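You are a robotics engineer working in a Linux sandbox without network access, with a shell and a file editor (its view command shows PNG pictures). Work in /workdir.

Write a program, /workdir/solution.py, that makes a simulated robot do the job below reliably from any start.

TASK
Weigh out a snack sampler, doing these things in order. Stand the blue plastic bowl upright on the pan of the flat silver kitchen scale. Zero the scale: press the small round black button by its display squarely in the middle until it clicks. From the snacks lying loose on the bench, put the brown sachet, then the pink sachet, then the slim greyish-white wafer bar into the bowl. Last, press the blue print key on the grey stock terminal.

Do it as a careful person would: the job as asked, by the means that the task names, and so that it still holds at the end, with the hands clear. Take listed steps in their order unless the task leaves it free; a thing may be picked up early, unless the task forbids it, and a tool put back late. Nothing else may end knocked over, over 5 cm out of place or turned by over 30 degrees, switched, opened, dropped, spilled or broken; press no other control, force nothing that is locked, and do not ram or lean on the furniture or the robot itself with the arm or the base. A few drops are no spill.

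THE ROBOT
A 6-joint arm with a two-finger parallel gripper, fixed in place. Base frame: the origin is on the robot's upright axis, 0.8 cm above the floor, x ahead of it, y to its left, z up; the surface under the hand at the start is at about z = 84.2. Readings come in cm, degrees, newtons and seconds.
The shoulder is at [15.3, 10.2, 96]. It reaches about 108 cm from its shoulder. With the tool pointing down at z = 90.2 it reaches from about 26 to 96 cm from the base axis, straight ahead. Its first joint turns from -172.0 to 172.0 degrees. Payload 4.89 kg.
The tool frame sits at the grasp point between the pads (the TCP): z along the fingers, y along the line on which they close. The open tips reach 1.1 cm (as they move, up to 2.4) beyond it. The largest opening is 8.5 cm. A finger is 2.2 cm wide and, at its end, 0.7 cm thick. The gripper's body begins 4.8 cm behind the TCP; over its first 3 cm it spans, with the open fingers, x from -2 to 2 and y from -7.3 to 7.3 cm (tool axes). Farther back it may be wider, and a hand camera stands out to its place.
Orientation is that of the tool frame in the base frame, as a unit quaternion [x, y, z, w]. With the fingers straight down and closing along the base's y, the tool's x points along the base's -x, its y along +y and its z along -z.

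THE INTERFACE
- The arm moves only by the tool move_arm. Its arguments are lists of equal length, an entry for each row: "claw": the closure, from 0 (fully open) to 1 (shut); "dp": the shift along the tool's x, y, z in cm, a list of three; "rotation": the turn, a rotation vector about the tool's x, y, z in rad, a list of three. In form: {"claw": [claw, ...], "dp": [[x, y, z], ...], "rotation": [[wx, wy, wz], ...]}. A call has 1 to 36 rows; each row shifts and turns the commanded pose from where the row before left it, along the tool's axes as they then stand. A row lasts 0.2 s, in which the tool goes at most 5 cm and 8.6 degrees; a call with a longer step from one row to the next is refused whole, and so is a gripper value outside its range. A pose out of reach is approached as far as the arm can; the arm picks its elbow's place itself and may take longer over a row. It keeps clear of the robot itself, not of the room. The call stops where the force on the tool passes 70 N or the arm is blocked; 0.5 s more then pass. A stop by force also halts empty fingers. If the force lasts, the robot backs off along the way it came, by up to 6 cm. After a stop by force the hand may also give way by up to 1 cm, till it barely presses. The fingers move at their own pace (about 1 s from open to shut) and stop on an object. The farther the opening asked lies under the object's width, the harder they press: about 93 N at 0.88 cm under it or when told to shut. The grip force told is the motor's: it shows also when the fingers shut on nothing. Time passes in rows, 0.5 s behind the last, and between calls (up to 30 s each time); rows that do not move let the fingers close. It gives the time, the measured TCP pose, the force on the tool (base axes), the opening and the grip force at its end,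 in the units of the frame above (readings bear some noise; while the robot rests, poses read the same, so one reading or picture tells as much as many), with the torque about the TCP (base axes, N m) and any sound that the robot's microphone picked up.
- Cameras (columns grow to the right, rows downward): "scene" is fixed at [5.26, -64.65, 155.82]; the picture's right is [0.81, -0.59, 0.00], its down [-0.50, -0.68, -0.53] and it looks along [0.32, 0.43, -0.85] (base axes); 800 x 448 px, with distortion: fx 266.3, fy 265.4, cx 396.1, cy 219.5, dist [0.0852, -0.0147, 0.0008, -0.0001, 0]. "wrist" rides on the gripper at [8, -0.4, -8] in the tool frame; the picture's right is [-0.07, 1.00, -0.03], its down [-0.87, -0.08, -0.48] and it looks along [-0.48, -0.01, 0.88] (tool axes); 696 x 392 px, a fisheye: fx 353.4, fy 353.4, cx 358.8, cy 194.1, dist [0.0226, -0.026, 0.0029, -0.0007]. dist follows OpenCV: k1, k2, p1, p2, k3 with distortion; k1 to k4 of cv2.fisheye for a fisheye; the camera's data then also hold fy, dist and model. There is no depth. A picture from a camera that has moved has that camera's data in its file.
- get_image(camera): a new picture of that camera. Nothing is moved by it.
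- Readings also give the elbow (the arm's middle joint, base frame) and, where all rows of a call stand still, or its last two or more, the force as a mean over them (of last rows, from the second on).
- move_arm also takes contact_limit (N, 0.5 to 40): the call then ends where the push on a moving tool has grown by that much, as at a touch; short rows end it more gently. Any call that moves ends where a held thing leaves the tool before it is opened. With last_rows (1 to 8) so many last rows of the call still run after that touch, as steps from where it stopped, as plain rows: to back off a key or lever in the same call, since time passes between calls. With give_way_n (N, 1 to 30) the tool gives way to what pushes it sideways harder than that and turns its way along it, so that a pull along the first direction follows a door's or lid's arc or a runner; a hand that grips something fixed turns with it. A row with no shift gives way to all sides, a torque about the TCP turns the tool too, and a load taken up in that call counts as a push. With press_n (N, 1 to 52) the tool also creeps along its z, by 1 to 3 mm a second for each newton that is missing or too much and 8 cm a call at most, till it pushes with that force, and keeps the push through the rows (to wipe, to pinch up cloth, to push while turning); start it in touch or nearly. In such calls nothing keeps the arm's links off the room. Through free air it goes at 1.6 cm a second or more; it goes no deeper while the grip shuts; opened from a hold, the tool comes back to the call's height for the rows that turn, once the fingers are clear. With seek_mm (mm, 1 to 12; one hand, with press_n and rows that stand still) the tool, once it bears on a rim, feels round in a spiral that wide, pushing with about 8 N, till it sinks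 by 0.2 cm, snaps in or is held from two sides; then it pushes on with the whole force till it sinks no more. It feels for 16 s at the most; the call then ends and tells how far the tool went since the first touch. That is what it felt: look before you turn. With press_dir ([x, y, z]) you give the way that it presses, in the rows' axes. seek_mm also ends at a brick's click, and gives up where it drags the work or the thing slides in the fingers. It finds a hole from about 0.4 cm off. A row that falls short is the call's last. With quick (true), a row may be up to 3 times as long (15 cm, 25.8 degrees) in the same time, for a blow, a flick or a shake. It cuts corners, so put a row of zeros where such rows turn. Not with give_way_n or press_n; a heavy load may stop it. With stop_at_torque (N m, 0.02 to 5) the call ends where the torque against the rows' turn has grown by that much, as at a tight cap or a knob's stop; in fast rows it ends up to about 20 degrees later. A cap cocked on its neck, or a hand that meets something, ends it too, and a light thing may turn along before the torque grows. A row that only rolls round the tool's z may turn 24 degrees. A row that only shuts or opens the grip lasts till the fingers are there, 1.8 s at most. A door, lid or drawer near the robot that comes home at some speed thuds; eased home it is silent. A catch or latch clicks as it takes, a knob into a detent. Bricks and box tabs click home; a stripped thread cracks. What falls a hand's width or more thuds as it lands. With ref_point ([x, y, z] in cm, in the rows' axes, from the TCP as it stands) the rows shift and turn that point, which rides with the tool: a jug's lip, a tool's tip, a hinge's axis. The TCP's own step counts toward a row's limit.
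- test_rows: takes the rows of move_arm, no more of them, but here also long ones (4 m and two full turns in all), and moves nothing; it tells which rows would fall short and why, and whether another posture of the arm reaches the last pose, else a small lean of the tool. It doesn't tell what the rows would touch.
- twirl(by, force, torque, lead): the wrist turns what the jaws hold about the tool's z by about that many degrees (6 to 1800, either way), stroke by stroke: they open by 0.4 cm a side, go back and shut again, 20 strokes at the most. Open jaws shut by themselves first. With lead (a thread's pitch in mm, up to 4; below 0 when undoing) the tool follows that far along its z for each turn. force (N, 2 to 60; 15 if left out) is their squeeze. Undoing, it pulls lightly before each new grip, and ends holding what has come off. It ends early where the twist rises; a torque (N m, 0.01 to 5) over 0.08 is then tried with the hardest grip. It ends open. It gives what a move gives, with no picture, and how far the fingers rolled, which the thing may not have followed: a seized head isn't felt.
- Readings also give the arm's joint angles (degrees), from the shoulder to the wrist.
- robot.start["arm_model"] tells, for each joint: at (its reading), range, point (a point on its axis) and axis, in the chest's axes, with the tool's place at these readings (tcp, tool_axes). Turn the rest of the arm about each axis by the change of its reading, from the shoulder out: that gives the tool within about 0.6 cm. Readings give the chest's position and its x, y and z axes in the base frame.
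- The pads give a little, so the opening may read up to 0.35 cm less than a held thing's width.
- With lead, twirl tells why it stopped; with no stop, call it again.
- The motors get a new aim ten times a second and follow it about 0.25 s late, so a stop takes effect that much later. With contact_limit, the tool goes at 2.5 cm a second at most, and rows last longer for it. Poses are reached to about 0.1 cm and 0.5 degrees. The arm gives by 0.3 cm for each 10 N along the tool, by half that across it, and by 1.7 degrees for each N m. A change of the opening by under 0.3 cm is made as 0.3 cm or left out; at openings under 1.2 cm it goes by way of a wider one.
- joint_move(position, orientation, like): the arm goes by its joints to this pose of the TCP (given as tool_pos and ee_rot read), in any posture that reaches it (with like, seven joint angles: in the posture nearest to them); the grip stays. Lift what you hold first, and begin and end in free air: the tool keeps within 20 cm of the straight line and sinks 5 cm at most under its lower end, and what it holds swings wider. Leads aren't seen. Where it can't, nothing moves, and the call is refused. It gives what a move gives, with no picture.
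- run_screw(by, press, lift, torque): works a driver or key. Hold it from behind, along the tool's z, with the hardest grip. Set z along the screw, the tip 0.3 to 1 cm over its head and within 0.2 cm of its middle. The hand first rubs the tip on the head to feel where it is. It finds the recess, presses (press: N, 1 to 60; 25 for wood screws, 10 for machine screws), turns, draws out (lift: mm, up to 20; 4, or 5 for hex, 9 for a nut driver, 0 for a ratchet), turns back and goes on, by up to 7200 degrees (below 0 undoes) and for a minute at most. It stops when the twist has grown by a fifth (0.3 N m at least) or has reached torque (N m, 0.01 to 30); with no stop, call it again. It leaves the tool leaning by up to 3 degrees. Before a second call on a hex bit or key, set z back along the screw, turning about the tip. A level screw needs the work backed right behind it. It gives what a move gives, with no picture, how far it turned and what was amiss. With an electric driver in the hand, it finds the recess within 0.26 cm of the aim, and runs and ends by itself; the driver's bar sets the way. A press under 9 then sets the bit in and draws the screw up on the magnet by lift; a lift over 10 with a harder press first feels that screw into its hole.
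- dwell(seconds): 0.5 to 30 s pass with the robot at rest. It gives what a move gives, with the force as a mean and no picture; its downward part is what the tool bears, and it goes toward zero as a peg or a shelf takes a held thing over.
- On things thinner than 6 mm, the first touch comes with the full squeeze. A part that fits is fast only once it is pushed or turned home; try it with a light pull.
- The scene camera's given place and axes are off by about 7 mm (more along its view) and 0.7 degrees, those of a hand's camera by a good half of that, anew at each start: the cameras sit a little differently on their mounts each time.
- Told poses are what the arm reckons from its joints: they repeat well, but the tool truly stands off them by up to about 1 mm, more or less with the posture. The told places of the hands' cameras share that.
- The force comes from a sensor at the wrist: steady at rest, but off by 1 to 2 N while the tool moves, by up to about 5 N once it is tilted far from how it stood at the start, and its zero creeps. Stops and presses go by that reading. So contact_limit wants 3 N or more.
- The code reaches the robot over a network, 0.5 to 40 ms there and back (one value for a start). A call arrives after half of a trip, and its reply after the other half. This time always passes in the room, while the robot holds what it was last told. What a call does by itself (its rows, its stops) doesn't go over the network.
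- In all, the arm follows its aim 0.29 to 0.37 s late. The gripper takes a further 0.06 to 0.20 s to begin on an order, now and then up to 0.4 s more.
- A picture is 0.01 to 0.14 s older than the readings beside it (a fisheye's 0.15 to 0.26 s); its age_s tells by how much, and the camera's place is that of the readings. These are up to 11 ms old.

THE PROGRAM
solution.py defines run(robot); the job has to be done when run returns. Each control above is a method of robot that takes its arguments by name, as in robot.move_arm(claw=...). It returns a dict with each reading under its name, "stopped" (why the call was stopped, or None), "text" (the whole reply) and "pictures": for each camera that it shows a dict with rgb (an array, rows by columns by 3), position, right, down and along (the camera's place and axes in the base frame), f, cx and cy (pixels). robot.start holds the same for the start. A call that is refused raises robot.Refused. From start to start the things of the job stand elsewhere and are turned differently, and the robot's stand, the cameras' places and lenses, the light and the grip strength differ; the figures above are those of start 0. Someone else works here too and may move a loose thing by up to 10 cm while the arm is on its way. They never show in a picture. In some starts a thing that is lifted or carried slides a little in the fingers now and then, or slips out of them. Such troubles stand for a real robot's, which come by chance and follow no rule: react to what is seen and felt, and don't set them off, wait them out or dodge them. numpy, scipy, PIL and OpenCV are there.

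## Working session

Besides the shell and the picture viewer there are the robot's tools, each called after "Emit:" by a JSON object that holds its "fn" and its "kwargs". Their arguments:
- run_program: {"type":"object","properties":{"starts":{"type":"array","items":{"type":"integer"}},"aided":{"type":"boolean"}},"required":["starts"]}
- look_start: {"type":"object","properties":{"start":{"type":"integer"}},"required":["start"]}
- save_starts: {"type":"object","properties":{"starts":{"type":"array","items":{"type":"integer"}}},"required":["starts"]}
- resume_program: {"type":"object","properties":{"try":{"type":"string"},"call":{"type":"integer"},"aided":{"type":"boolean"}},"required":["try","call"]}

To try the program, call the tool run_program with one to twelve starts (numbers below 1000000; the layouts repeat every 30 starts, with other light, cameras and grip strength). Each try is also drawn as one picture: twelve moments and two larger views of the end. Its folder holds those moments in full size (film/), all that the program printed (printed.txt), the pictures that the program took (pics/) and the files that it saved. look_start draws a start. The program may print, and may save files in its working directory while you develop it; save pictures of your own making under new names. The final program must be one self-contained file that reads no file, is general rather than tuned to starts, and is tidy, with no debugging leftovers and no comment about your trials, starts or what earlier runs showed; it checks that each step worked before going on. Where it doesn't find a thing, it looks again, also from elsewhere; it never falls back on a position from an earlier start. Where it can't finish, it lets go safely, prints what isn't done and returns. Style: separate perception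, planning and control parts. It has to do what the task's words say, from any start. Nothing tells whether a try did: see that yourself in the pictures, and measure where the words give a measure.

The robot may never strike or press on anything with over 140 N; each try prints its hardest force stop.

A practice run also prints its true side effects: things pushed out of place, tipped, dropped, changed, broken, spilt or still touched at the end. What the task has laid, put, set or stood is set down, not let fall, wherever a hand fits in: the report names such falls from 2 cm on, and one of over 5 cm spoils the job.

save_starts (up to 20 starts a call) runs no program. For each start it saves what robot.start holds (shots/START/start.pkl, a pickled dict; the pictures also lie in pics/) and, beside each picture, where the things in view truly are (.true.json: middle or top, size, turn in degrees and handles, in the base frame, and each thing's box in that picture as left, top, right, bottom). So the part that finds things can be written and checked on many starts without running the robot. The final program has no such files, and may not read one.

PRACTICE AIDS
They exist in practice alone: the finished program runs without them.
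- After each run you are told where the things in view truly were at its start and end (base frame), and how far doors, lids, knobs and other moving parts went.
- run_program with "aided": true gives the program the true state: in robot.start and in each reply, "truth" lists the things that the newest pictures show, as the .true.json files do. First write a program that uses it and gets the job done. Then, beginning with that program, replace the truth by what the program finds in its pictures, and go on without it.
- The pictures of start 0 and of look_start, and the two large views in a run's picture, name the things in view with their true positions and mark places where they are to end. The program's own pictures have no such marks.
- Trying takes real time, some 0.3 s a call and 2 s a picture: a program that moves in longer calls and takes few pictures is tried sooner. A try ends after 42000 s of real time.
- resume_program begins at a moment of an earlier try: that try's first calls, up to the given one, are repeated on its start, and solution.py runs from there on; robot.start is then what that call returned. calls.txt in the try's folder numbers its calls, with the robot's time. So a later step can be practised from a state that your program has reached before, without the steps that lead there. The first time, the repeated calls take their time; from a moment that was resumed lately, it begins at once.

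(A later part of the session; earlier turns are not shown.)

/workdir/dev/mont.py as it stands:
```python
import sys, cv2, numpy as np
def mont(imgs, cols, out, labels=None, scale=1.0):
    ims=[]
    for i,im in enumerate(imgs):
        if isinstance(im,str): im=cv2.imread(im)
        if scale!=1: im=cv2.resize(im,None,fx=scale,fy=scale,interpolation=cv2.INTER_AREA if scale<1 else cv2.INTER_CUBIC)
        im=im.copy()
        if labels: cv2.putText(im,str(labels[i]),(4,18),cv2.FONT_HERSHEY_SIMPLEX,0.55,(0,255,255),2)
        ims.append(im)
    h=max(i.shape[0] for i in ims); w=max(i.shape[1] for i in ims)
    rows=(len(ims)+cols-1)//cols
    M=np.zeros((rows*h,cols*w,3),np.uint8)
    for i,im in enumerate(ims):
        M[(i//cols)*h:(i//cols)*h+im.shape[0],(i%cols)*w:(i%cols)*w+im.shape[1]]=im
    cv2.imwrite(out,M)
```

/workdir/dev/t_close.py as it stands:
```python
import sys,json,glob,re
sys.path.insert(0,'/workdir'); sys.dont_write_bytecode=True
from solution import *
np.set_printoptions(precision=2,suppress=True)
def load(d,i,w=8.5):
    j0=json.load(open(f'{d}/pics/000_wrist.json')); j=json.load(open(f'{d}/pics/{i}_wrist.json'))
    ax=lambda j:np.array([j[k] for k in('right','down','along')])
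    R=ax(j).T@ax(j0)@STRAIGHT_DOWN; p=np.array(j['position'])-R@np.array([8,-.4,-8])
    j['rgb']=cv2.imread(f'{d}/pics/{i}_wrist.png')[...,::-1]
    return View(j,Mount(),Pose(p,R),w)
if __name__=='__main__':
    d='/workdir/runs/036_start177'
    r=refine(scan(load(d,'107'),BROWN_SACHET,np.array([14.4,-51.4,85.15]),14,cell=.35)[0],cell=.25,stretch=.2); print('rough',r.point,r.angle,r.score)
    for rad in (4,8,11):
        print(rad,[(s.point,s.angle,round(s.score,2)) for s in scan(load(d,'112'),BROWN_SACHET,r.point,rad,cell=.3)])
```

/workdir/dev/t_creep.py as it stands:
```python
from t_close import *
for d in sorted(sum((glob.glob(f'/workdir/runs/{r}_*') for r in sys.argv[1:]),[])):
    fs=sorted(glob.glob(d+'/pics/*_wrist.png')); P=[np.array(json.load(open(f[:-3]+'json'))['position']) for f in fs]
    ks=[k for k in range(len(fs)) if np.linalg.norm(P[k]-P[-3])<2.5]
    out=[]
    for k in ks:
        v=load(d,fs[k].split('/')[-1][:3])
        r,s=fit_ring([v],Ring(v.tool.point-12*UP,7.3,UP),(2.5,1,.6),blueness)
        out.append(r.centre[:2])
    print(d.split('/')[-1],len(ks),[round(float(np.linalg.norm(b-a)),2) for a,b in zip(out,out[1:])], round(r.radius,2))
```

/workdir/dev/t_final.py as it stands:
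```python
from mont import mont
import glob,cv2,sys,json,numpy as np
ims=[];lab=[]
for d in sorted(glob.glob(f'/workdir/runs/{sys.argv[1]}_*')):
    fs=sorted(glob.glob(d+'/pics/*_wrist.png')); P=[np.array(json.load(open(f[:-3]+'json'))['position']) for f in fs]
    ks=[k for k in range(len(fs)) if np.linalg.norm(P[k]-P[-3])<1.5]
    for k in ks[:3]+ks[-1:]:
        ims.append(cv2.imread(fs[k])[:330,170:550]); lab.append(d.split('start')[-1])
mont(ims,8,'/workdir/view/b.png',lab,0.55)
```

Emit:
{"fn": "run_program", "kwargs": {"starts": [212,214,215,216,217,218,219,220,221,222,223,224]}}

```text
start 212: the program ran to its end; ended at 284 s after 193 calls; force stops 0; side effects: none; picture: runs/049_start212/film.png
truly, at the start (base frame, cm): plastic bowl middle [52.7, -15.7, 88.6], turned 40.0 degrees; kitchen scale pan top [35.6, -38.0, 87.3], turned -138.0 degrees; kitchen scale tare button middle [24.6, -34.0, 87.4], slid to -0.0 (shut 0.0, open 0.2); cocoa biscuit sachet middle [9.5, -51.6, 86.4], turned -7.0 degrees; sugar cracker sachet middle [82.6, 17.0, 86.4], turned -39.0 degrees; coconut wafer bar middle [80.1, -6.0, 86.4], turned 125.0 degrees; print key middle [71.8, -48.8, 89.8], slid to -0.0 (shut 0.0, open 0.3)
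truly, at the end (base frame, cm): plastic bowl middle [35.5, -37.8, 90.4], turned 42.0 degrees; cocoa biscuit sachet middle [35.6, -37.9, 89.5]; sugar cracker sachet middle [35.5, -37.7, 90.8]; coconut wafer bar middle [35.5, -37.7, 92.5]; print key middle [71.8, -48.8, 89.8], slid to -0.0 (shut 0.0, open 0.3); plus key middle [76.2, -50.2, 89.8], slid to -0.0 (shut 0.0, open 0.3); save key middle [75.4, -45.6, 89.8], slid to -0.0 (shut 0.0, open 0.3); minus key middle [79.9, -46.9, 89.8], slid to -0.0 (shut 0.0, open 0.3); terminal mode slider middle [79.1, -54.5, 90.3], slid to 0.0 (shut 0.0, open 1.6); clear key middle [78.9, -42.4, 89.8], slid to -0.0 (shut 0.0, open 0.3); stock terminal middle [78.5, -53.6, 91.3], turned -138.0 degrees; terminal power switch middle [84.2, -49.9, 90.3], slid to 1.6 (shut 0.0, open 1.6); checked cloth middle [61.9, -38.5, 87.6], its own corners [[67.3, -47.6, 85.8], [55.7, -46.6, 85.9], [53.8, -28.5, 85.8], [73.1, -40.6, 89.9]], 36% lying open; printer lid middle [94.3, -46.7, 95.2], turned to -0.0 degrees (shut 0.0, open 105.0); stock terminal plug middle [89.3, -67.8, 102.5], turned -138.0 degrees; stock terminal cord middle [84.4, -68.1, 89.2]
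truly, parts that move: kitchen scale tare button slides from 0 (shut) to 2 (open) mm: -0 at the start, -0 to 1.4 on the way, -0 at the end; print key slides from 0 (shut) to 3 (open) mm: -0 at the start, -0 to 1.9 on the way, -0 at the end; scanner trigger slides from 0 (shut) to 4 (open) mm: -0 at the start, -0 to -0 on the way, -0 at the end; top bench drawer slides from 0 (shut) to 495 (open) mm: 0 at the start, 0 to 0 on the way, 0 at the end; save key slides from 0 (shut) to 3 (open) mm: -0 at the start, -0 to -0 on the way, -0 at the end; clear key slides from 0 (shut) to 3 (open) mm: -0 at the start, -0 to -0 on the way, -0 at the end; plus key slides from 0 (shut) to 3 (open) mm: -0 at the start, -0 to -0 on the way, -0 at the end; minus key slides from 0 (shut) to 3 (open) mm: -0 at the start, -0 to -0 on the way, -0 at the end
All steps are done.

start 214: the program ran to its end; ended at 379 s after 310 calls; force stops 0; side effects: none; picture: runs/049_start214/film.png
truly, at the start (base frame, cm): plastic bowl middle [54.4, -5.9, 87.5], turned -73.0 degrees; kitchen scale pan top [38.7, -37.5, 86.3], turned -137.0 degrees; kitchen scale tare button middle [27.5, -33.7, 86.4], slid to -0.0 (shut 0.0, open 0.2); cocoa biscuit sachet middle [7.9, -59.6, 85.3], turned -113.0 degrees; sugar cracker sachet middle [85.3, 11.1, 85.3], turned 166.0 degrees; coconut wafer bar middle [67.9, 6.9, 85.4], turned -42.0 degrees; print key middle [75.3, -45.5, 88.8], slid to -0.0 (shut 0.0, open 0.3); checked cloth middle [64.9, -35.5, 86.5], its own corners [[70.7, -44.4, 84.8], [59.1, -43.8, 84.8], [56.5, -25.9, 84.8], [76.3, -37.2, 88.9]], 36% lying open; kitchen scale middle [37.4, -36.2, 85.4], turned -137.0 degrees
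truly, at the end (base frame, cm): plastic bowl middle [38.4, -36.8, 89.3], turned -77.0 degrees; cocoa biscuit sachet middle [38.1, -36.3, 88.4]; sugar cracker sachet middle [38.4, -36.7, 89.7]; coconut wafer bar middle [38.4, -36.8, 91.3]; print key middle [75.3, -45.5, 88.8], slid to -0.0 (shut 0.0, open 0.3); plus key middle [79.7, -46.7, 88.8], slid to -0.0 (shut 0.0, open 0.3); save key middle [78.7, -42.1, 88.8], slid to -0.0 (shut 0.0, open 0.3); minus key middle [83.3, -43.2, 88.8], slid to -0.0 (shut 0.0, open 0.3); terminal mode slider middle [82.8, -50.9, 89.2], slid to 0.0 (shut 0.0, open 1.6); clear key middle [82.1, -38.8, 88.8], slid to -0.0 (shut 0.0, open 0.3); stock terminal middle [82.1, -49.9, 90.2], turned -136.0 degrees; terminal power switch middle [87.7, -46.0, 89.2], slid to 1.6 (shut 0.0, open 1.6); checked cloth middle [64.9, -35.5, 86.5], its own corners [[70.7, -44.4, 84.8], [59.1, -43.8, 84.8], [56.5, -25.9, 84.8], [76.3, -37.2, 88.9]], 36% lying open; printer lid middle [97.6, -42.5, 94.1], turned to -0.0 degrees (shut 0.0, open 105.0); stock terminal plug middle [93.5, -63.7, 101.5], turned -136.0 degrees; stock terminal cord middle [88.6, -64.2, 88.1]
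truly, parts that move: kitchen scale tare button slides from 0 (shut) to 2 (open) mm: -0 at the start, -0 to 0.7 on the way, -0 at the end; print key slides from 0 (shut) to 3 (open) mm: -0 at the start, -0 to 3 on the way, -0 at the end; scanner trigger slides from 0 (shut) to 4 (open) mm: -0 at the start, -0 to -0 on the way, -0 at the end; save key slides from 0 (shut) to 3 (open) mm: -0 at the start, -0 to -0 on the way, -0 at the end; plus key slides from 0 (shut) to 3 (open) mm: -0 at the start, -0 to -0 on the way, -0 at the end; minus key slides from 0 (shut) to 3 (open) mm: -0 at the start, -0 to -0 on the way, -0 at the end; clear key slides from 0 (shut) to 3 (open) mm: -0 at the start, -0 to -0 on the way, -0 at the end; terminal mode slider slides from 0 (shut) to 16 (open) mm: 0 at the start, 0 to 0 on the way, 0 at the end
Setback while trying to find the scale: the kitchen scale wasn't found
All steps are done.

start 215: the program ran to its end; ended at 259 s after 202 calls; force stops 0; side effects: none; picture: runs/049_start215/film.png
truly, at the start (base frame, cm): plastic bowl middle [42.9, -21.4, 87.6], turned -24.0 degrees; kitchen scale pan top [36.3, -42.1, 86.3], turned -132.0 degrees; kitchen scale tare button middle [24.9, -39.3, 86.4], slid to -0.0 (shut 0.0, open 0.2); cocoa biscuit sachet middle [16.0, -49.8, 85.3], turned 69.0 degrees; sugar cracker sachet middle [92.0, 5.4, 85.3], turned 31.0 degrees; coconut wafer bar middle [53.9, -4.0, 85.4], turned 31.0 degrees; print key middle [73.6, -48.5, 88.8], slid to -0.0 (shut 0.0, open 0.3); kitchen scale middle [35.0, -40.9, 85.4], turned -132.0 degrees; scanner trigger middle [44.1, -65.6, 87.8], slid to -0.0 (shut 0.0, open 0.4); barcode scanner middle [42.5, -64.3, 87.8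], turned -153.0 degrees
truly, at the end (base frame, cm): plastic bowl middle [36.4, -42.1, 89.4], turned -23.0 degrees; kitchen scale tare button middle [24.9, -39.3, 86.4], slid to -0.0 (shut 0.0, open 0.2); cocoa biscuit sachet middle [36.5, -42.3, 88.4]; sugar cracker sachet middle [36.4, -42.0, 89.8]; coconut wafer bar middle [36.5, -42.1, 91.4]; print key middle [73.6, -48.5, 88.8], slid to -0.0 (shut 0.0, open 0.3); plus key middle [78.1, -49.4, 88.8], slid to -0.0 (shut 0.0, open 0.3); save key middle [76.8, -44.9, 88.8], slid to -0.0 (shut 0.0, open 0.3); minus key middle [81.5, -45.7, 88.8], slid to -0.0 (shut 0.0, open 0.3); terminal mode slider middle [81.5, -53.3, 89.2], slid to 0.0 (shut 0.0, open 1.6); clear key middle [80.0, -41.3, 88.8], slid to -0.0 (shut 0.0, open 0.3); stock terminal middle [80.8, -52.5, 90.2], turned -132.0 degrees; terminal power switch middle [86.1, -48.2, 89.2], slid to 1.6 (shut 0.0, open 1.6); checked cloth middle [62.6, -39.2, 86.5], its own corners [[69.0, -47.7, 84.8], [57.4, -48.0, 84.9], [53.5, -30.2, 84.8], [74.1, -40.2, 88.9]], 36% lying open; foot charging pin middle [63.5, -60.6, 86.4], slid to -0.0 (shut 0.0, open 0.3); printer lid middle [95.7, -44.0, 94.1], turned to -0.0 degrees (shut 0.0, open 105.0)
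truly, parts that move: kitchen scale tare button slides from 0 (shut) to 2 (open) mm: -0 at the start, -0 to 1.8 on the way, -0 at the end; print key slides from 0 (shut) to 3 (open) mm: -0 at the start, -0 to 3 on the way, -0 at the end; scanner trigger slides from 0 (shut) to 4 (open) mm: -0 at the start, -0 to -0 on the way, -0 at the end; top bench drawer slides from 0 (shut) to 495 (open) mm: 0 at the start, 0 to 0 on the way, 0 at the end; save key slides from 0 (shut) to 3 (open) mm: -0 at the start, -0 to -0 on the way, -0 at the end; clear key slides from 0 (shut) to 3 (open) mm: -0 at the start, -0 to -0 on the way, -0 at the end; minus key slides from 0 (shut) to 3 (open) mm: -0 at the start, -0 to -0 on the way, -0 at the end; second bench drawer slides from 0 (shut) to 495 (open) mm: 0 at the start, 0 to 0 on the way, 0 at the end
Setback while trying to put the brown sachet into the bowl: the brown sachet isn't where it was seen
All steps are done.

start 216: the program ran to its end; ended at 253 s after 193 calls; force stops 0; side effects: none; picture: runs/049_start216/film.png
truly, at the start (base frame, cm): plastic bowl middle [46.3, -20.1, 88.5], turned 44.0 degrees; kitchen scale pan top [41.0, -41.3, 87.2], turned -130.0 degrees; kitchen scale tare button middle [29.5, -38.7, 87.3], slid to -0.0 (shut 0.0, open 0.2); cocoa biscuit sachet middle [12.2, -59.4, 86.3], turned 162.0 degrees; sugar cracker sachet middle [79.0, 14.3, 86.3], turned -164.0 degrees; coconut wafer bar middle [65.5, -12.3, 86.3], turned 161.0 degrees; print key middle [78.1, -47.2, 89.7], slid to -0.0 (shut 0.0, open 0.3); kitchen scale middle [39.6, -40.1, 86.3], turned -130.0 degrees; checked cloth middle [67.2, -37.9, 87.5], its own corners [[73.5, -46.4, 85.7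], [61.9, -46.5, 85.8], [58.2, -28.7, 85.7], [78.6, -38.9, 89.8]], 36% lying open
truly, at the end (base frame, cm): plastic bowl middle [41.0, -41.4, 90.3], turned 43.0 degrees; sugar cracker sachet middle [41.0, -41.3, 90.7]; coconut wafer bar middle [40.9, -41.5, 92.2]; print key middle [78.1, -47.2, 89.7], slid to -0.0 (shut 0.0, open 0.3); save key middle [81.3, -43.7, 89.7], slid to -0.0 (shut 0.0, open 0.3); plus key middle [82.6, -48.2, 89.7], slid to -0.0 (shut 0.0, open 0.3); minus key middle [86.0, -44.5, 89.7], slid to -0.0 (shut 0.0, open 0.3); clear key middle [84.6, -40.1, 89.7], slid to -0.0 (shut 0.0, open 0.3); terminal mode slider middle [85.9, -52.2, 90.2], slid to 0.0 (shut 0.0, open 1.6); stock terminal middle [85.2, -51.3, 91.2], turned -132.0 degrees; checked cloth middle [67.2, -37.8, 87.6], its own corners [[73.2, -47.2, 85.7], [61.8, -46.5, 85.8], [58.2, -28.7, 85.7], [78.9, -38.3, 90.1]], 36% lying open; terminal power switch middle [90.6, -47.1, 90.2], slid to 1.6 (shut 0.0, open 1.6); printer lid middle [100.3, -43.0, 95.1], turned to -0.0 degrees (shut 0.0, open 105.0); stock terminal plug middle [97.3, -64.4, 102.4], turned -132.0 degrees; vanilla wafer box middle [80.6, -21.1, 87.0], turned -118.0 degrees; barcode scanner middle [46.1, -64.4, 88.7], turned -97.0 degrees
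truly, parts that move: kitchen scale tare button slides from 0 (shut) to 2 (open) mm: -0 at the start, -0 to 1.9 on the way, -0 at the end; print key slides from 0 (shut) to 3 (open) mm: -0 at the start, -0 to 1.6 on the way, -0 at the end; scanner trigger slides from 0 (shut) to 4 (open) mm: -0 at the start, -0 to -0 on the way, -0 at the end; top bench drawer slides from 0 (shut) to 495 (open) mm: 0 at the start, 0 to 0 on the way, 0 at the end; save key slides from 0 (shut) to 3 (open) mm: -0 at the start, -0 to -0 on the way, -0 at the end; clear key slides from 0 (shut) to 3 (open) mm: -0 at the start, -0 to -0 on the way, -0 at the end; plus key slides from 0 (shut) to 3 (open) mm: -0 at the start, -0 to -0 on the way, -0 at the end; minus key slides from 0 (shut) to 3 (open) mm: -0 at the start, -0 to -0 on the way, -0 at the end
All steps are done.

start 217: the program ran to its end; ended at 261 s after 193 calls; force stops 0; side effects: none; picture: runs/049_start217/film.png
truly, at the start (base frame, cm): plastic bowl middle [53.6, -24.0, 87.1], turned -91.0 degrees; kitchen scale pan top [37.7, -46.4, 85.8], turned -135.0 degrees; kitchen scale tare button middle [26.5, -42.9, 85.9], slid to -0.0 (shut 0.0, open 0.2); cocoa biscuit sachet middle [16.2, -64.4, 84.9], turned -143.0 degrees; sugar cracker sachet middle [89.5, -0.8, 84.9], turned -132.0 degrees; coconut wafer bar middle [64.5, -2.4, 84.9], turned -26.0 degrees; print key middle [75.1, -55.1, 88.3], slid to -0.0 (shut 0.0, open 0.3); kitchen scale middle [36.4, -45.2, 84.9], turned -135.0 degrees; checked cloth middle [64.8, -45.2, 86.1], its own corners [[70.6, -54.1, 84.3], [58.9, -53.5, 84.4], [56.4, -35.5, 84.3], [76.1, -46.9, 88.4]], 36% lying open
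truly, at the end (base frame, cm): plastic bowl middle [37.9, -46.5, 88.9], turned -89.0 degrees; kitchen scale pan top [37.7, -46.4, 85.8], turned -135.0 degrees; kitchen scale tare button middle [26.5, -42.9, 85.9], slid to -0.0 (shut 0.0, open 0.2); cocoa biscuit sachet middle [37.6, -46.3, 88.0]; sugar cracker sachet middle [37.8, -47.0, 89.4]; coconut wafer bar middle [37.8, -46.6, 90.8]; print key middle [75.1, -55.1, 88.3], slid to -0.0 (shut 0.0, open 0.3); save key middle [78.6, -51.8, 88.3], slid to -0.0 (shut 0.0, open 0.3); plus key middle [79.5, -56.4, 88.3], slid to -0.0 (shut 0.0, open 0.3); minus key middle [83.1, -52.9, 88.3], slid to -0.0 (shut 0.0, open 0.3); clear key middle [82.0, -48.4, 88.3], slid to -0.0 (shut 0.0, open 0.3); terminal mode slider middle [82.6, -60.5, 88.8], slid to 0.0 (shut 0.0, open 1.6); stock terminal middle [82.0, -59.6, 89.8], turned -136.0 degrees; checked cloth middle [64.8, -45.2, 86.1], its own corners [[70.6, -54.1, 84.3], [58.9, -53.5, 84.4], [56.4, -35.5, 84.3], [76.1, -46.9, 88.4]], 36% lying open; terminal power switch middle [87.5, -55.7, 88.8], slid to 1.6 (shut 0.0, open 1.6); printer lid middle [97.5, -52.2, 93.7], turned to -0.0 degrees (shut 0.0, open 105.0)
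truly, parts that move: kitchen scale tare button slides from 0 (shut) to 2 (open) mm: -0 at the start, -0 to 0.8 on the way, -0 at the end; print key slides from 0 (shut) to 3 (open) mm: -0 at the start, -0 to 2 on the way, -0 at the end; scanner trigger slides from 0 (shut) to 4 (open) mm: -0 at the start, -0 to -0 on the way, -0 at the end; top bench drawer slides from 0 (shut) to 495 (open) mm: 0 at the start, 0 to 0 on the way, 0 at the end; save key slides from 0 (shut) to 3 (open) mm: -0 at the start, -0 to -0 on the way, -0 at the end; clear key slides from 0 (shut) to 3 (open) mm: -0 at the start, -0 to -0 on the way, -0 at the end; plus key slides from 0 (shut) to 3 (open) mm: -0 at the start, -0 to -0 on the way, -0 at the end; minus key slides from 0 (shut) to 3 (open) mm: -0 at the start, -0 to -0 on the way, -0 at the end
All steps are done.

start 218: the program ran to its end; ended at 245 s after 195 calls; force stops 0; side effects: none; picture: runs/049_start218/film.png
truly, at the start (base frame, cm): plastic bowl middle [47.1, -19.7, 87.1], turned 83.0 degrees; kitchen scale pan top [33.3, -42.8, 85.8], turned -139.0 degrees; kitchen scale tare button middle [22.3, -38.5, 86.0], slid to -0.0 (shut 0.0, open 0.2); cocoa biscuit sachet middle [0.8, -52.9, 84.9], turned 163.0 degrees; sugar cracker sachet middle [77.0, 13.3, 84.9], turned 151.0 degrees; coconut wafer bar middle [59.4, -13.5, 84.9], turned -124.0 degrees; print key middle [69.8, -54.1, 88.4], slid to -0.0 (shut 0.0, open 0.3); vanilla wafer box middle [73.7, -23.9, 85.6], turned 177.0 degrees; checked cloth middle [60.1, -43.6, 86.1], its own corners [[65.4, -52.8, 84.3], [53.8, -51.6, 84.4], [52.2, -33.5, 84.3], [71.3, -46.0, 88.5]], 36% lying open; kitchen scale middle [32.1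, -41.4, 84.9], turned -139.0 degrees; clear key middle [77.1, -47.8, 88.4], slid to -0.0 (shut 0.0, open 0.3); save key middle [73.5, -51.0, 88.4], slid to -0.0 (shut 0.0, open 0.3)
truly, at the end (base frame, cm): plastic bowl middle [33.3, -42.5, 88.9], turned 83.0 degrees; kitchen scale pan top [33.3, -42.8, 85.8], turned -139.0 degrees; kitchen scale tare button middle [22.3, -38.5, 86.0], slid to -0.0 (shut 0.0, open 0.2); cocoa biscuit sachet middle [33.0, -42.5, 88.0]; sugar cracker sachet middle [33.3, -42.3, 89.3]; coconut wafer bar middle [33.3, -42.5, 90.8]; print key middle [69.8, -54.1, 88.4], slid to -0.0 (shut 0.0, open 0.3); save key middle [73.5, -51.0, 88.4], slid to -0.0 (shut 0.0, open 0.3); plus key middle [74.2, -55.6, 88.4], slid to -0.0 (shut 0.0, open 0.3); minus key middle [78.0, -52.3, 88.4], slid to -0.0 (shut 0.0, open 0.3); terminal mode slider middle [77.0, -59.9, 88.8], slid to 0.0 (shut 0.0, open 1.6); clear key middle [77.1, -47.8, 88.4], slid to -0.0 (shut 0.0, open 0.3); stock terminal middle [76.4, -59.0, 89.8], turned -139.0 degrees; terminal power switch middle [82.2, -55.4, 88.8], slid to 1.6 (shut 0.0, open 1.6); checked cloth middle [60.1, -43.6, 86.1], its own corners [[65.4, -52.8, 84.3], [53.8, -51.6, 84.4], [52.2, -33.5, 84.3], [71.3, -46.0, 88.5]], 36% lying open; printer lid middle [92.3, -52.4, 93.7], turned to -0.0 degrees (shut 0.0, open 105.0)
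truly, parts that move: kitchen scale tare button slides from 0 (shut) to 2 (open) mm: -0 at the start, -0 to 2 on the way, -0 at the end; print key slides from 0 (shut) to 3 (open) mm: -0 at the start, -0 to 2.2 on the way, -0 at the end; clear key slides from 0 (shut) to 3 (open) mm: -0 at the start, -0 to -0 on the way, -0 at the end; save key slides from 0 (shut) to 3 (open) mm: -0 at the start, -0 to -0 on the way, -0 at the end; plus key slides from 0 (shut) to 3 (open) mm: -0 at the start, -0 to -0 on the way, -0 at the end; minus key slides from 0 (shut) to 3 (open) mm: -0 at the start, -0 to -0 on the way, -0 at the end; scanner trigger slides from 0 (shut) to 4 (open) mm: -0 at the start, -0 to -0 on the way, -0 at the end; top bench drawer slides from 0 (shut) to 495 (open) mm: 0 at the start, 0 to 0 on the way, 0 at the end
All steps are done.

start 219: the program ran to its end; ended at 252 s after 193 calls; force stops 0; side effects: none; picture: runs/049_start219/film.png
truly, at the start (base frame, cm): plastic bowl middle [43.6, -21.6, 87.9], turned 152.0 degrees; kitchen scale pan top [38.3, -41.2, 86.7], turned -134.0 degrees; kitchen scale tare button middle [27.0, -38.0, 86.8], slid to -0.0 (shut 0.0, open 0.2); cocoa biscuit sachet middle [10.3, -64.2, 85.7], turned 34.0 degrees; sugar cracker sachet middle [87.2, 11.8, 85.7], turned 82.0 degrees; coconut wafer bar middle [70.7, -9.2, 85.8], turned 151.0 degrees; print key middle [75.6, -49.5, 89.2], slid to -0.0 (shut 0.0, open 0.3)
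truly, at the end (base frame, cm): plastic bowl middle [38.3, -41.0, 89.7], turned 153.0 degrees; kitchen scale tare button middle [27.0, -38.0, 86.8], slid to -0.0 (shut 0.0, open 0.2); cocoa biscuit sachet middle [38.3, -41.1, 88.8]; sugar cracker sachet middle [38.3, -41.0, 90.1]; coconut wafer bar middle [38.3, -41.0, 91.8]; print key middle [75.6, -49.5, 89.2], slid to -0.0 (shut 0.0, open 0.3); save key middle [78.9, -46.0, 89.2], slid to -0.0 (shut 0.0, open 0.3); plus key middle [80.1, -50.6, 89.2], slid to -0.0 (shut 0.0, open 0.3); minus key middle [83.6, -47.0, 89.2], slid to -0.0 (shut 0.0, open 0.3); clear key middle [82.3, -42.6, 89.2], slid to -0.0 (shut 0.0, open 0.3); terminal mode slider middle [83.3, -54.6, 89.6], slid to 0.0 (shut 0.0, open 1.6); stock terminal middle [82.6, -53.7, 90.6], turned -134.0 degrees; terminal power switch middle [88.1, -49.7, 89.6], slid to 1.6 (shut 0.0, open 1.6); checked cloth middle [65.0, -39.9, 86.9], its own corners [[71.0, -48.6, 85.1], [59.4, -48.4, 85.2], [56.2, -30.5, 85.1], [76.4, -41.2, 89.3]], 36% lying open; printer lid middle [97.9, -45.8, 94.5], turned to -0.0 degrees (shut 0.0, open 105.0); stock terminal plug middle [94.4, -67.2, 101.9], turned -134.0 degrees
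truly, parts that move: kitchen scale tare button slides from 0 (shut) to 2 (open) mm: -0 at the start, -0 to 0.9 on the way, -0 at the end; print key slides from 0 (shut) to 3 (open) mm: -0 at the start, -0 to 1.7 on the way, -0 at the end; scanner trigger slides from 0 (shut) to 4 (open) mm: -0 at the start, -0 to -0 on the way, -0 at the end; top bench drawer slides from 0 (shut) to 495 (open) mm: 0 at the start, 0 to 0 on the way, 0 at the end; save key slides from 0 (shut) to 3 (open) mm: -0 at the start, -0 to -0 on the way, -0 at the end; clear key slides from 0 (shut) to 3 (open) mm: -0 at the start, -0 to -0 on the way, -0 at the end; plus key slides from 0 (shut) to 3 (open) mm: -0 at the start, -0 to -0 on the way, -0 at the end; minus key slides from 0 (shut) to 3 (open) mm: -0 at the start, -0 to -0 on the way, -0 at the end
All steps are done.

start 220: the program ran to its end; ended at 246 s after 193 calls; force stops 0; side effects: none; picture: runs/049_start220/film.png
truly, at the start (base frame, cm): plastic bowl middle [53.2, -16.6, 88.9], turned 66.0 degrees; kitchen scale pan top [39.7, -42.6, 87.7], turned -129.0 degrees; kitchen scale tare button middle [28.1, -40.4, 87.8], slid to -0.0 (shut 0.0, open 0.2); cocoa biscuit sachet middle [8.8, -57.3, 86.7], turned 1.0 degrees; sugar cracker sachet middle [83.9, 18.0, 86.7], turned -99.0 degrees; coconut wafer bar middle [73.3, 4.1, 86.8], turned -125.0 degrees; print key middle [78.1, -49.5, 90.2], slid to -0.0 (shut 0.0, open 0.3)
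truly, at the end (base frame, cm): plastic bowl middle [39.9, -42.6, 90.7], turned 70.0 degrees; kitchen scale pan top [39.7, -42.6, 87.7], turned -129.0 degrees; kitchen scale tare button middle [28.1, -40.4, 87.8], slid to -0.0 (shut 0.0, open 0.2); cocoa biscuit sachet middle [39.9, -42.7, 89.8]; sugar cracker sachet middle [39.9, -43.1, 91.2]; coconut wafer bar middle [39.8, -42.7, 92.7]; print key middle [78.1, -49.5, 90.2], slid to -0.0 (shut 0.0, open 0.3); save key middle [81.3, -45.9, 90.2], slid to -0.0 (shut 0.0, open 0.3); plus key middle [82.6, -50.4, 90.2], slid to -0.0 (shut 0.0, open 0.3); minus key middle [86.0, -46.7, 90.2], slid to -0.0 (shut 0.0, open 0.3); clear key middle [84.5, -42.3, 90.2], slid to -0.0 (shut 0.0, open 0.3); terminal mode slider middle [85.9, -54.4, 90.6], slid to 0.0 (shut 0.0, open 1.6); stock terminal middle [85.2, -53.5, 91.6], turned -132.0 degrees; checked cloth middle [67.1, -40.2, 87.9], its own corners [[73.5, -48.7, 86.1], [61.8, -48.9, 86.2], [58.1, -31.2, 86.1], [78.5, -41.2, 90.3]], 36% lying open; terminal power switch middle [90.5, -49.2, 90.6], slid to 1.6 (shut 0.0, open 1.6); printer lid middle [100.2, -45.0, 95.5], turned to -0.0 degrees (shut 0.0, open 105.0)
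truly, parts that move: kitchen scale tare button slides from 0 (shut) to 2 (open) mm: -0 at the start, -0 to 1.2 on the way, -0 at the end; print key slides from 0 (shut) to 3 (open) mm: -0 at the start, -0 to 2.7 on the way, -0 at the end; scanner trigger slides from 0 (shut) to 4 (open) mm: -0 at the start, -0 to -0 on the way, -0 at the end; top bench drawer slides from 0 (shut) to 495 (open) mm: 0 at the start, 0 to 0 on the way, 0 at the end; save key slides from 0 (shut) to 3 (open) mm: -0 at the start, -0 to -0 on the way, -0 at the end; clear key slides from 0 (shut) to 3 (open) mm: -0 at the start, -0 to -0 on the way, -0 at the end; plus key slides from 0 (shut) to 3 (open) mm: -0 at the start, -0 to -0 on the way, -0 at the end; second bench drawer slides from 0 (shut) to 495 (open) mm: 0 at the start, 0 to 0 on the way, 0 at the end
All steps are done.

start 221: the program ran to its end; ended at 264 s after 193 calls; force stops 0; side effects: none; picture: runs/049_start221/film.png
truly, at the start (base frame, cm): plastic bowl middle [47.0, -16.9, 88.1], turned -149.0 degrees; kitchen scale pan top [30.7, -43.7, 86.9], turned -139.0 degrees; kitchen scale tare button middle [19.7, -39.5, 87.0], slid to -0.0 (shut 0.0, open 0.2); cocoa biscuit sachet middle [9.1, -44.1, 85.9], turned -12.0 degrees; sugar cracker sachet middle [71.4, -12.9, 85.9], turned 130.0 degrees; coconut wafer bar middle [55.6, -6.8, 86.0], turned -124.0 degrees; print key middle [67.4, -54.9, 89.4], slid to -0.0 (shut 0.0, open 0.3); checked cloth middle [57.7, -44.3, 87.1], its own corners [[62.9, -53.5, 85.3], [51.4, -52.3, 85.4], [49.9, -34.1, 85.3], [68.9, -46.7, 89.5]], 36% lying open; kitchen scale middle [29.5, -42.3, 86.0], turned -139.0 degrees
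truly, at the end (base frame, cm): plastic bowl middle [30.6, -43.5, 89.9], turned -148.0 degrees; kitchen scale tare button middle [19.7, -39.5, 87.0], slid to -0.0 (shut 0.0, open 0.2); cocoa biscuit sachet middle [30.7, -43.6, 89.0]; sugar cracker sachet middle [30.6, -43.4, 90.3]; coconut wafer bar middle [30.5, -43.6, 92.0]; print key middle [67.4, -54.9, 89.4], slid to -0.0 (shut 0.0, open 0.3); plus key middle [71.8, -56.4, 89.4], slid to -0.0 (shut 0.0, open 0.3); save key middle [71.1, -51.8, 89.4], slid to -0.0 (shut 0.0, open 0.3); minus key middle [75.6, -53.2, 89.4], slid to -0.0 (shut 0.0, open 0.3); terminal mode slider middle [74.6, -60.7, 89.8], slid to 0.0 (shut 0.0, open 1.6); clear key middle [74.7, -48.6, 89.4], slid to -0.0 (shut 0.0, open 0.3); stock terminal middle [74.0, -59.8, 90.8], turned -139.0 degrees; terminal power switch middle [79.8, -56.3, 89.8], slid to 1.6 (shut 0.0, open 1.6); checked cloth middle [57.7, -44.3, 87.1], its own corners [[62.9, -53.5, 85.3], [51.4, -52.3, 85.4], [49.9, -34.1, 85.3], [68.9, -46.7, 89.5]], 36% lying open; printer lid middle [89.9, -53.3, 94.7], turned to -0.0 degrees (shut 0.0, open 105.0); stock terminal plug middle [84.5, -74.3, 102.1], turned -139.0 degrees
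truly, parts that move: kitchen scale tare button slides from 0 (shut) to 2 (open) mm: -0 at the start, -0 to 1.8 on the way, -0 at the end; print key slides from 0 (shut) to 3 (open) mm: -0 at the start, -0 to 3 on the way, -0 at the end; scanner trigger slides from 0 (shut) to 4 (open) mm: -0 at the start, -0 to -0 on the way, -0 at the end; top bench drawer slides from 0 (shut) to 495 (open) mm: 0 at the start, 0 to 0 on the way, 0 at the end; save key slides from 0 (shut) to 3 (open) mm: -0 at the start, -0 to -0 on the way, -0 at the end; clear key slides from 0 (shut) to 3 (open) mm: -0 at the start, -0 to -0 on the way, -0 at the end; plus key slides from 0 (shut) to 3 (open) mm: -0 at the start, -0 to -0 on the way, -0 at the end; ink pad lid turns from 0 (shut) to 170 (open) degrees: -0 at the start, -0 to -0 on the way, -0 at the end
All steps are done.

start 222: the program ran to its end; ended at 300 s after 216 calls; force stops 0; side effects: none; picture: runs/049_start222/film.png
truly, at the start (base frame, cm): plastic bowl middle [51.7, -22.1, 87.9], turned 34.0 degrees; kitchen scale pan top [38.2, -40.2, 86.7], turned -137.0 degrees; kitchen scale tare button middle [27.1, -36.4, 86.8], slid to -0.0 (shut 0.0, open 0.2); cocoa biscuit sachet middle [11.9, -46.9, 85.7], turned 23.0 degrees; sugar cracker sachet middle [95.7, 3.6, 85.7], turned 25.0 degrees; coconut wafer bar middle [63.5, -7.8, 85.8], turned 172.0 degrees; print key middle [75.8, -51.0, 89.2], slid to -0.0 (shut 0.0, open 0.3); kitchen scale middle [37.0, -38.9, 85.8], turned -137.0 degrees; chocolate wafer box middle [26.4, -71.3, 86.5], turned -175.0 degrees; barcode scanner middle [47.9, -63.4, 88.2], turned -176.0 degrees
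truly, at the end (base frame, cm): plastic bowl middle [38.1, -40.0, 89.7], turned 36.0 degrees; kitchen scale tare button middle [27.1, -36.4, 86.8], slid to -0.0 (shut 0.0, open 0.2); cocoa biscuit sachet middle [38.1, -40.0, 88.8]; sugar cracker sachet middle [38.3, -39.6, 90.4]; coconut wafer bar middle [38.1, -40.0, 91.9]; print key middle [75.8, -51.0, 89.2], slid to -0.0 (shut 0.0, open 0.3); save key middle [79.3, -47.8, 89.2], slid to -0.0 (shut 0.0, open 0.3); plus key middle [80.2, -52.4, 89.2], slid to -0.0 (shut 0.0, open 0.3); minus key middle [83.9, -49.0, 89.2], slid to -0.0 (shut 0.0, open 0.3); clear key middle [82.9, -44.5, 89.2], slid to -0.0 (shut 0.0, open 0.3); terminal mode slider middle [83.1, -56.6, 89.6], slid to 0.0 (shut 0.0, open 1.6); stock terminal middle [82.5, -55.7, 90.6], turned -138.0 degrees; checked cloth middle [65.8, -40.6, 86.9], its own corners [[71.3, -49.8, 85.2], [59.7, -48.8, 85.2], [57.7, -30.7, 85.2], [77.1, -42.8, 89.3]], 36% lying open; terminal power switch middle [88.2, -52.0, 89.6], slid to 1.6 (shut 0.0, open 1.6); printer lid middle [98.2, -48.8, 94.5], turned to -0.0 degrees (shut 0.0, open 105.0); stock terminal plug middle [93.3, -69.9, 101.9], turned -138.0 degrees
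truly, parts that move: kitchen scale tare button slides from 0 (shut) to 2 (open) mm: -0 at the start, -0 to 2 on the way, -0 at the end; print key slides from 0 (shut) to 3 (open) mm: -0 at the start, -0 to 2.8 on the way, -0 at the end; scanner trigger slides from 0 (shut) to 4 (open) mm: -0 at the start, -0 to -0 on the way, -0 at the end; top bench drawer slides from 0 (shut) to 495 (open) mm: 0 at the start, 0 to 0 on the way, 0 at the end; save key slides from 0 (shut) to 3 (open) mm: -0 at the start, -0 to -0 on the way, -0 at the end; clear key slides from 0 (shut) to 3 (open) mm: -0 at the start, -0 to -0 on the way, -0 at the end; plus key slides from 0 (shut) to 3 (open) mm: -0 at the start, -0 to -0 on the way, -0 at the end; minus key slides from 0 (shut) to 3 (open) mm: -0 at the start, -0 to -0 on the way, -0 at the end
Setback while trying to put the pink sachet into the bowl: the pink sachet isn't where it was seen
All steps are done.

start 223: the program ran to its end; ended at 263 s after 193 calls; force stops 0; side effects: none; picture: runs/049_start223/film.png
truly, at the start (base frame, cm): plastic bowl middle [49.2, -22.7, 88.8], turned -6.0 degrees; kitchen scale pan top [39.3, -44.7, 87.5], turned -131.0 degrees; kitchen scale tare button middle [27.8, -42.0, 87.6], slid to -0.0 (shut 0.0, open 0.2); cocoa biscuit sachet middle [16.1, -68.6, 86.5], turned -155.0 degrees; sugar cracker sachet middle [65.8, 3.9, 86.5], turned 160.0 degrees; coconut wafer bar middle [79.8, 1.7, 86.6], turned 145.0 degrees; print key middle [77.5, -51.7, 90.0], slid to -0.0 (shut 0.0, open 0.3); checked cloth middle [66.6, -42.3, 87.7], its own corners [[72.9, -50.9, 86.0], [61.3, -51.0, 86.1], [57.6, -33.2, 86.0], [78.0, -43.4, 90.1]], 36% lying open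; kitchen scale middle [37.9, -43.5, 86.6], turned -131.0 degrees; vanilla wafer box middle [80.5, -25.7, 87.3], turned -152.0 degrees
truly, at the end (base frame, cm): plastic bowl middle [39.7, -44.8, 90.6], turned -10.0 degrees; kitchen scale pan top [39.3, -44.7, 87.5], turned -131.0 degrees; kitchen scale tare button middle [27.8, -42.0, 87.6], slid to -0.0 (shut 0.0, open 0.2); cocoa biscuit sachet middle [39.4, -44.2, 89.6]; sugar cracker sachet middle [39.6, -44.7, 90.9]; coconut wafer bar middle [39.7, -44.9, 92.6]; print key middle [77.5, -51.7, 90.0], slid to -0.0 (shut 0.0, open 0.3); save key middle [80.8, -48.2, 90.0], slid to -0.0 (shut 0.0, open 0.3); plus key middle [82.0, -52.7, 90.0], slid to -0.0 (shut 0.0, open 0.3); minus key middle [85.4, -49.0, 90.0], slid to -0.0 (shut 0.0, open 0.3); clear key middle [84.0, -44.6, 90.0], slid to -0.0 (shut 0.0, open 0.3); terminal mode slider middle [85.3, -56.7, 90.4], slid to 0.0 (shut 0.0, open 1.6); stock terminal middle [84.6, -55.8, 91.4], turned -132.0 degrees; checked cloth middle [66.6, -42.3, 87.7], its own corners [[72.9, -50.9, 86.0], [61.3, -51.0, 86.1], [57.6, -33.2, 86.0], [78.0, -43.4, 90.1]], 36% lying open; terminal power switch middle [90.0, -51.6, 90.4], slid to 1.6 (shut 0.0, open 1.6); printer lid middle [99.7, -47.4, 95.3], turned to -0.0 degrees (shut 0.0, open 105.0)
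truly, parts that move: kitchen scale tare button slides from 0 (shut) to 2 (open) mm: -0 at the start, -0 to -0 on the way, -0 at the end; print key slides from 0 (shut) to 3 (open) mm: -0 at the start, -0 to 3 on the way, -0 at the end; scanner trigger slides from 0 (shut) to 4 (open) mm: -0 at the start, -0 to -0 on the way, -0 at the end; top bench drawer slides from 0 (shut) to 495 (open) mm: 0 at the start, 0 to 0 on the way, 0 at the end; save key slides from 0 (shut) to 3 (open) mm: -0 at the start, -0 to -0 on the way, -0 at the end; clear key slides from 0 (shut) to 3 (open) mm: -0 at the start, -0 to -0 on the way, -0 at the end; plus key slides from 0 (shut) to 3 (open) mm: -0 at the start, -0 to -0 on the way, -0 at the end; minus key slides from 0 (shut) to 3 (open) mm: -0 at the start, -0 to -0 on the way, -0 at the end
All steps are done.

start 224: the program ran to its end; ended at 301 s after 231 calls; force stops 0; side effects: none; picture: runs/049_start224/film.png
truly, at the start (base frame, cm): plastic bowl middle [43.6, -17.9, 87.5], turned -44.0 degrees; kitchen scale pan top [36.2, -40.2, 86.3], turned -135.0 degrees; kitchen scale tare button middle [25.0, -36.6, 86.4], slid to -0.0 (shut 0.0, open 0.2); cocoa biscuit sachet middle [13.5, -59.2, 85.3], turned 121.0 degrees; sugar cracker sachet middle [83.6, 6.7, 85.3], turned 177.0 degrees; coconut wafer bar middle [64.8, -8.3, 85.4], turned -3.0 degrees; print key middle [74.2, -47.1, 88.8], slid to -0.0 (shut 0.0, open 0.3); kitchen scale middle [34.9, -38.9, 85.4], turned -135.0 degrees; checked cloth middle [63.5, -37.6, 86.5], its own corners [[69.7, -46.2, 84.7], [58.0, -46.2, 84.8], [54.6, -28.4, 84.7], [74.9, -38.8, 88.9]], 36% lying open; scanner trigger middle [41.8, -63.3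, 87.8], slid to -0.0 (shut 0.0, open 0.4)
truly, at the end (base frame, cm): plastic bowl middle [36.4, -40.3, 89.3], turned -45.0 degrees; cocoa biscuit sachet middle [36.3, -40.1, 88.4]; sugar cracker sachet middle [36.4, -40.9, 89.8]; coconut wafer bar middle [36.5, -40.3, 91.3]; print key middle [74.2, -47.1, 88.8], slid to -0.0 (shut 0.0, open 0.3); plus key middle [78.7, -48.1, 88.8], slid to -0.0 (shut 0.0, open 0.3); save key middle [77.5, -43.6, 88.8], slid to -0.0 (shut 0.0, open 0.3); minus key middle [82.2, -44.5, 88.8], slid to -0.0 (shut 0.0, open 0.3); terminal mode slider middle [82.0, -52.1, 89.2], slid to 0.0 (shut 0.0, open 1.6); clear key middle [80.8, -40.1, 88.8], slid to -0.0 (shut 0.0, open 0.3); stock terminal middle [81.3, -51.2, 90.2], turned -133.0 degrees; terminal power switch middle [86.7, -47.1, 89.2], slid to 1.6 (shut 0.0, open 1.6); checked cloth middle [63.5, -37.6, 86.5], its own corners [[69.7, -46.2, 84.7], [58.0, -46.2, 84.8], [54.6, -28.4, 84.7], [74.9, -38.8, 88.9]], 36% lying open; printer lid middle [96.5, -43.1, 94.1], turned to -0.0 degrees (shut 0.0, open 105.0); stock terminal plug middle [93.3, -64.5, 101.5], turned -133.0 degrees; vanilla wafer box middle [81.1, -18.5, 86.1], turned -119.0 degrees
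truly, parts that move: kitchen scale tare button slides from 0 (shut) to 2 (open) mm: -0 at the start, -0 to 1.9 on the way, -0 at the end; print key slides from 0 (shut) to 3 (open) mm: -0 at the start, -0 to 2.8 on the way, -0 at the end; scanner trigger slides from 0 (shut) to 4 (open) mm: -0 at the start, -0 to -0 on the way, -0 at the end; top bench drawer slides from 0 (shut) to 495 (open) mm: 0 at the start, 0 to 0 on the way, 0 at the end; save key slides from 0 (shut) to 3 (open) mm: -0 at the start, -0 to -0 on the way, -0 at the end; clear key slides from 0 (shut) to 3 (open) mm: -0 at the start, -0 to -0 on the way, -0 at the end; second bench drawer slides from 0 (shut) to 495 (open) mm: 0 at the start, 0 to 0 on the way, 0 at the end; plus key slides from 0 (shut) to 3 (open) mm: -0 at the start, -0 to -0 on the way, -0 at the end
Setback while trying to zero the scale: the button wasn't seen to lie free
All steps are done.
```

```bash
cd /workdir/dev && cat t_tare.py && python t_creep.py 049 && python t_final.py 049 && cp ../view/b.png ../view/c.png && python t_tare.py 049
```

```text
from mont import mont
import glob,cv2,sys,json,numpy as np
ims=[];lab=[]
for d in sorted(sum((glob.glob(f'/workdir/runs/{a}_*') for a in sys.argv[1:]),[])):
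    fs=sorted(glob.glob(d+'/pics/*_wrist.png')); P=[np.array(json.load(open(f[:-3]+'json'))['position']) for f in fs]
    k=[k for k in range(15,len(fs)) if np.linalg.norm(P[k]-P[-3])<1.5][0]
    for j in (k-3,k-1):
        ims.append(cv2.rotate(cv2.imread(fs[j])[40:200,280:560],cv2.ROTATE_180)); lab.append(d.split('start')[-1])
mont(ims,8,'/workdir/view/b.png',lab,0.7)
049_start212 4 [0.03, 0.02, 0.05] 7.52
049_start214 4 [0.39, 0.02, 0.01] 7.58
049_start215 4 [0.01, 0.01, 0.02] 7.47
049_start216 4 [0.04, 0.02, 0.02] 7.36
049_start217 4 [0.06, 0.03, 0.01] 7.03
049_start218 4 [0.04, 0.0, 0.02] 7.21
049_start219 4 [0.02, 0.01, 0.02] 7.36
049_start220 4 [0.04, 0.01, 0.01] 7.28
049_start221 4 [0.05, 0.02, 0.02] 7.46
049_start222 4 [0.03, 0.07, 0.09] 7.49
049_start223 4 [0.1, 0.01, 0.03] 7.14
049_start224 4 [0.06, 0.02, 0.04] 7.18
```

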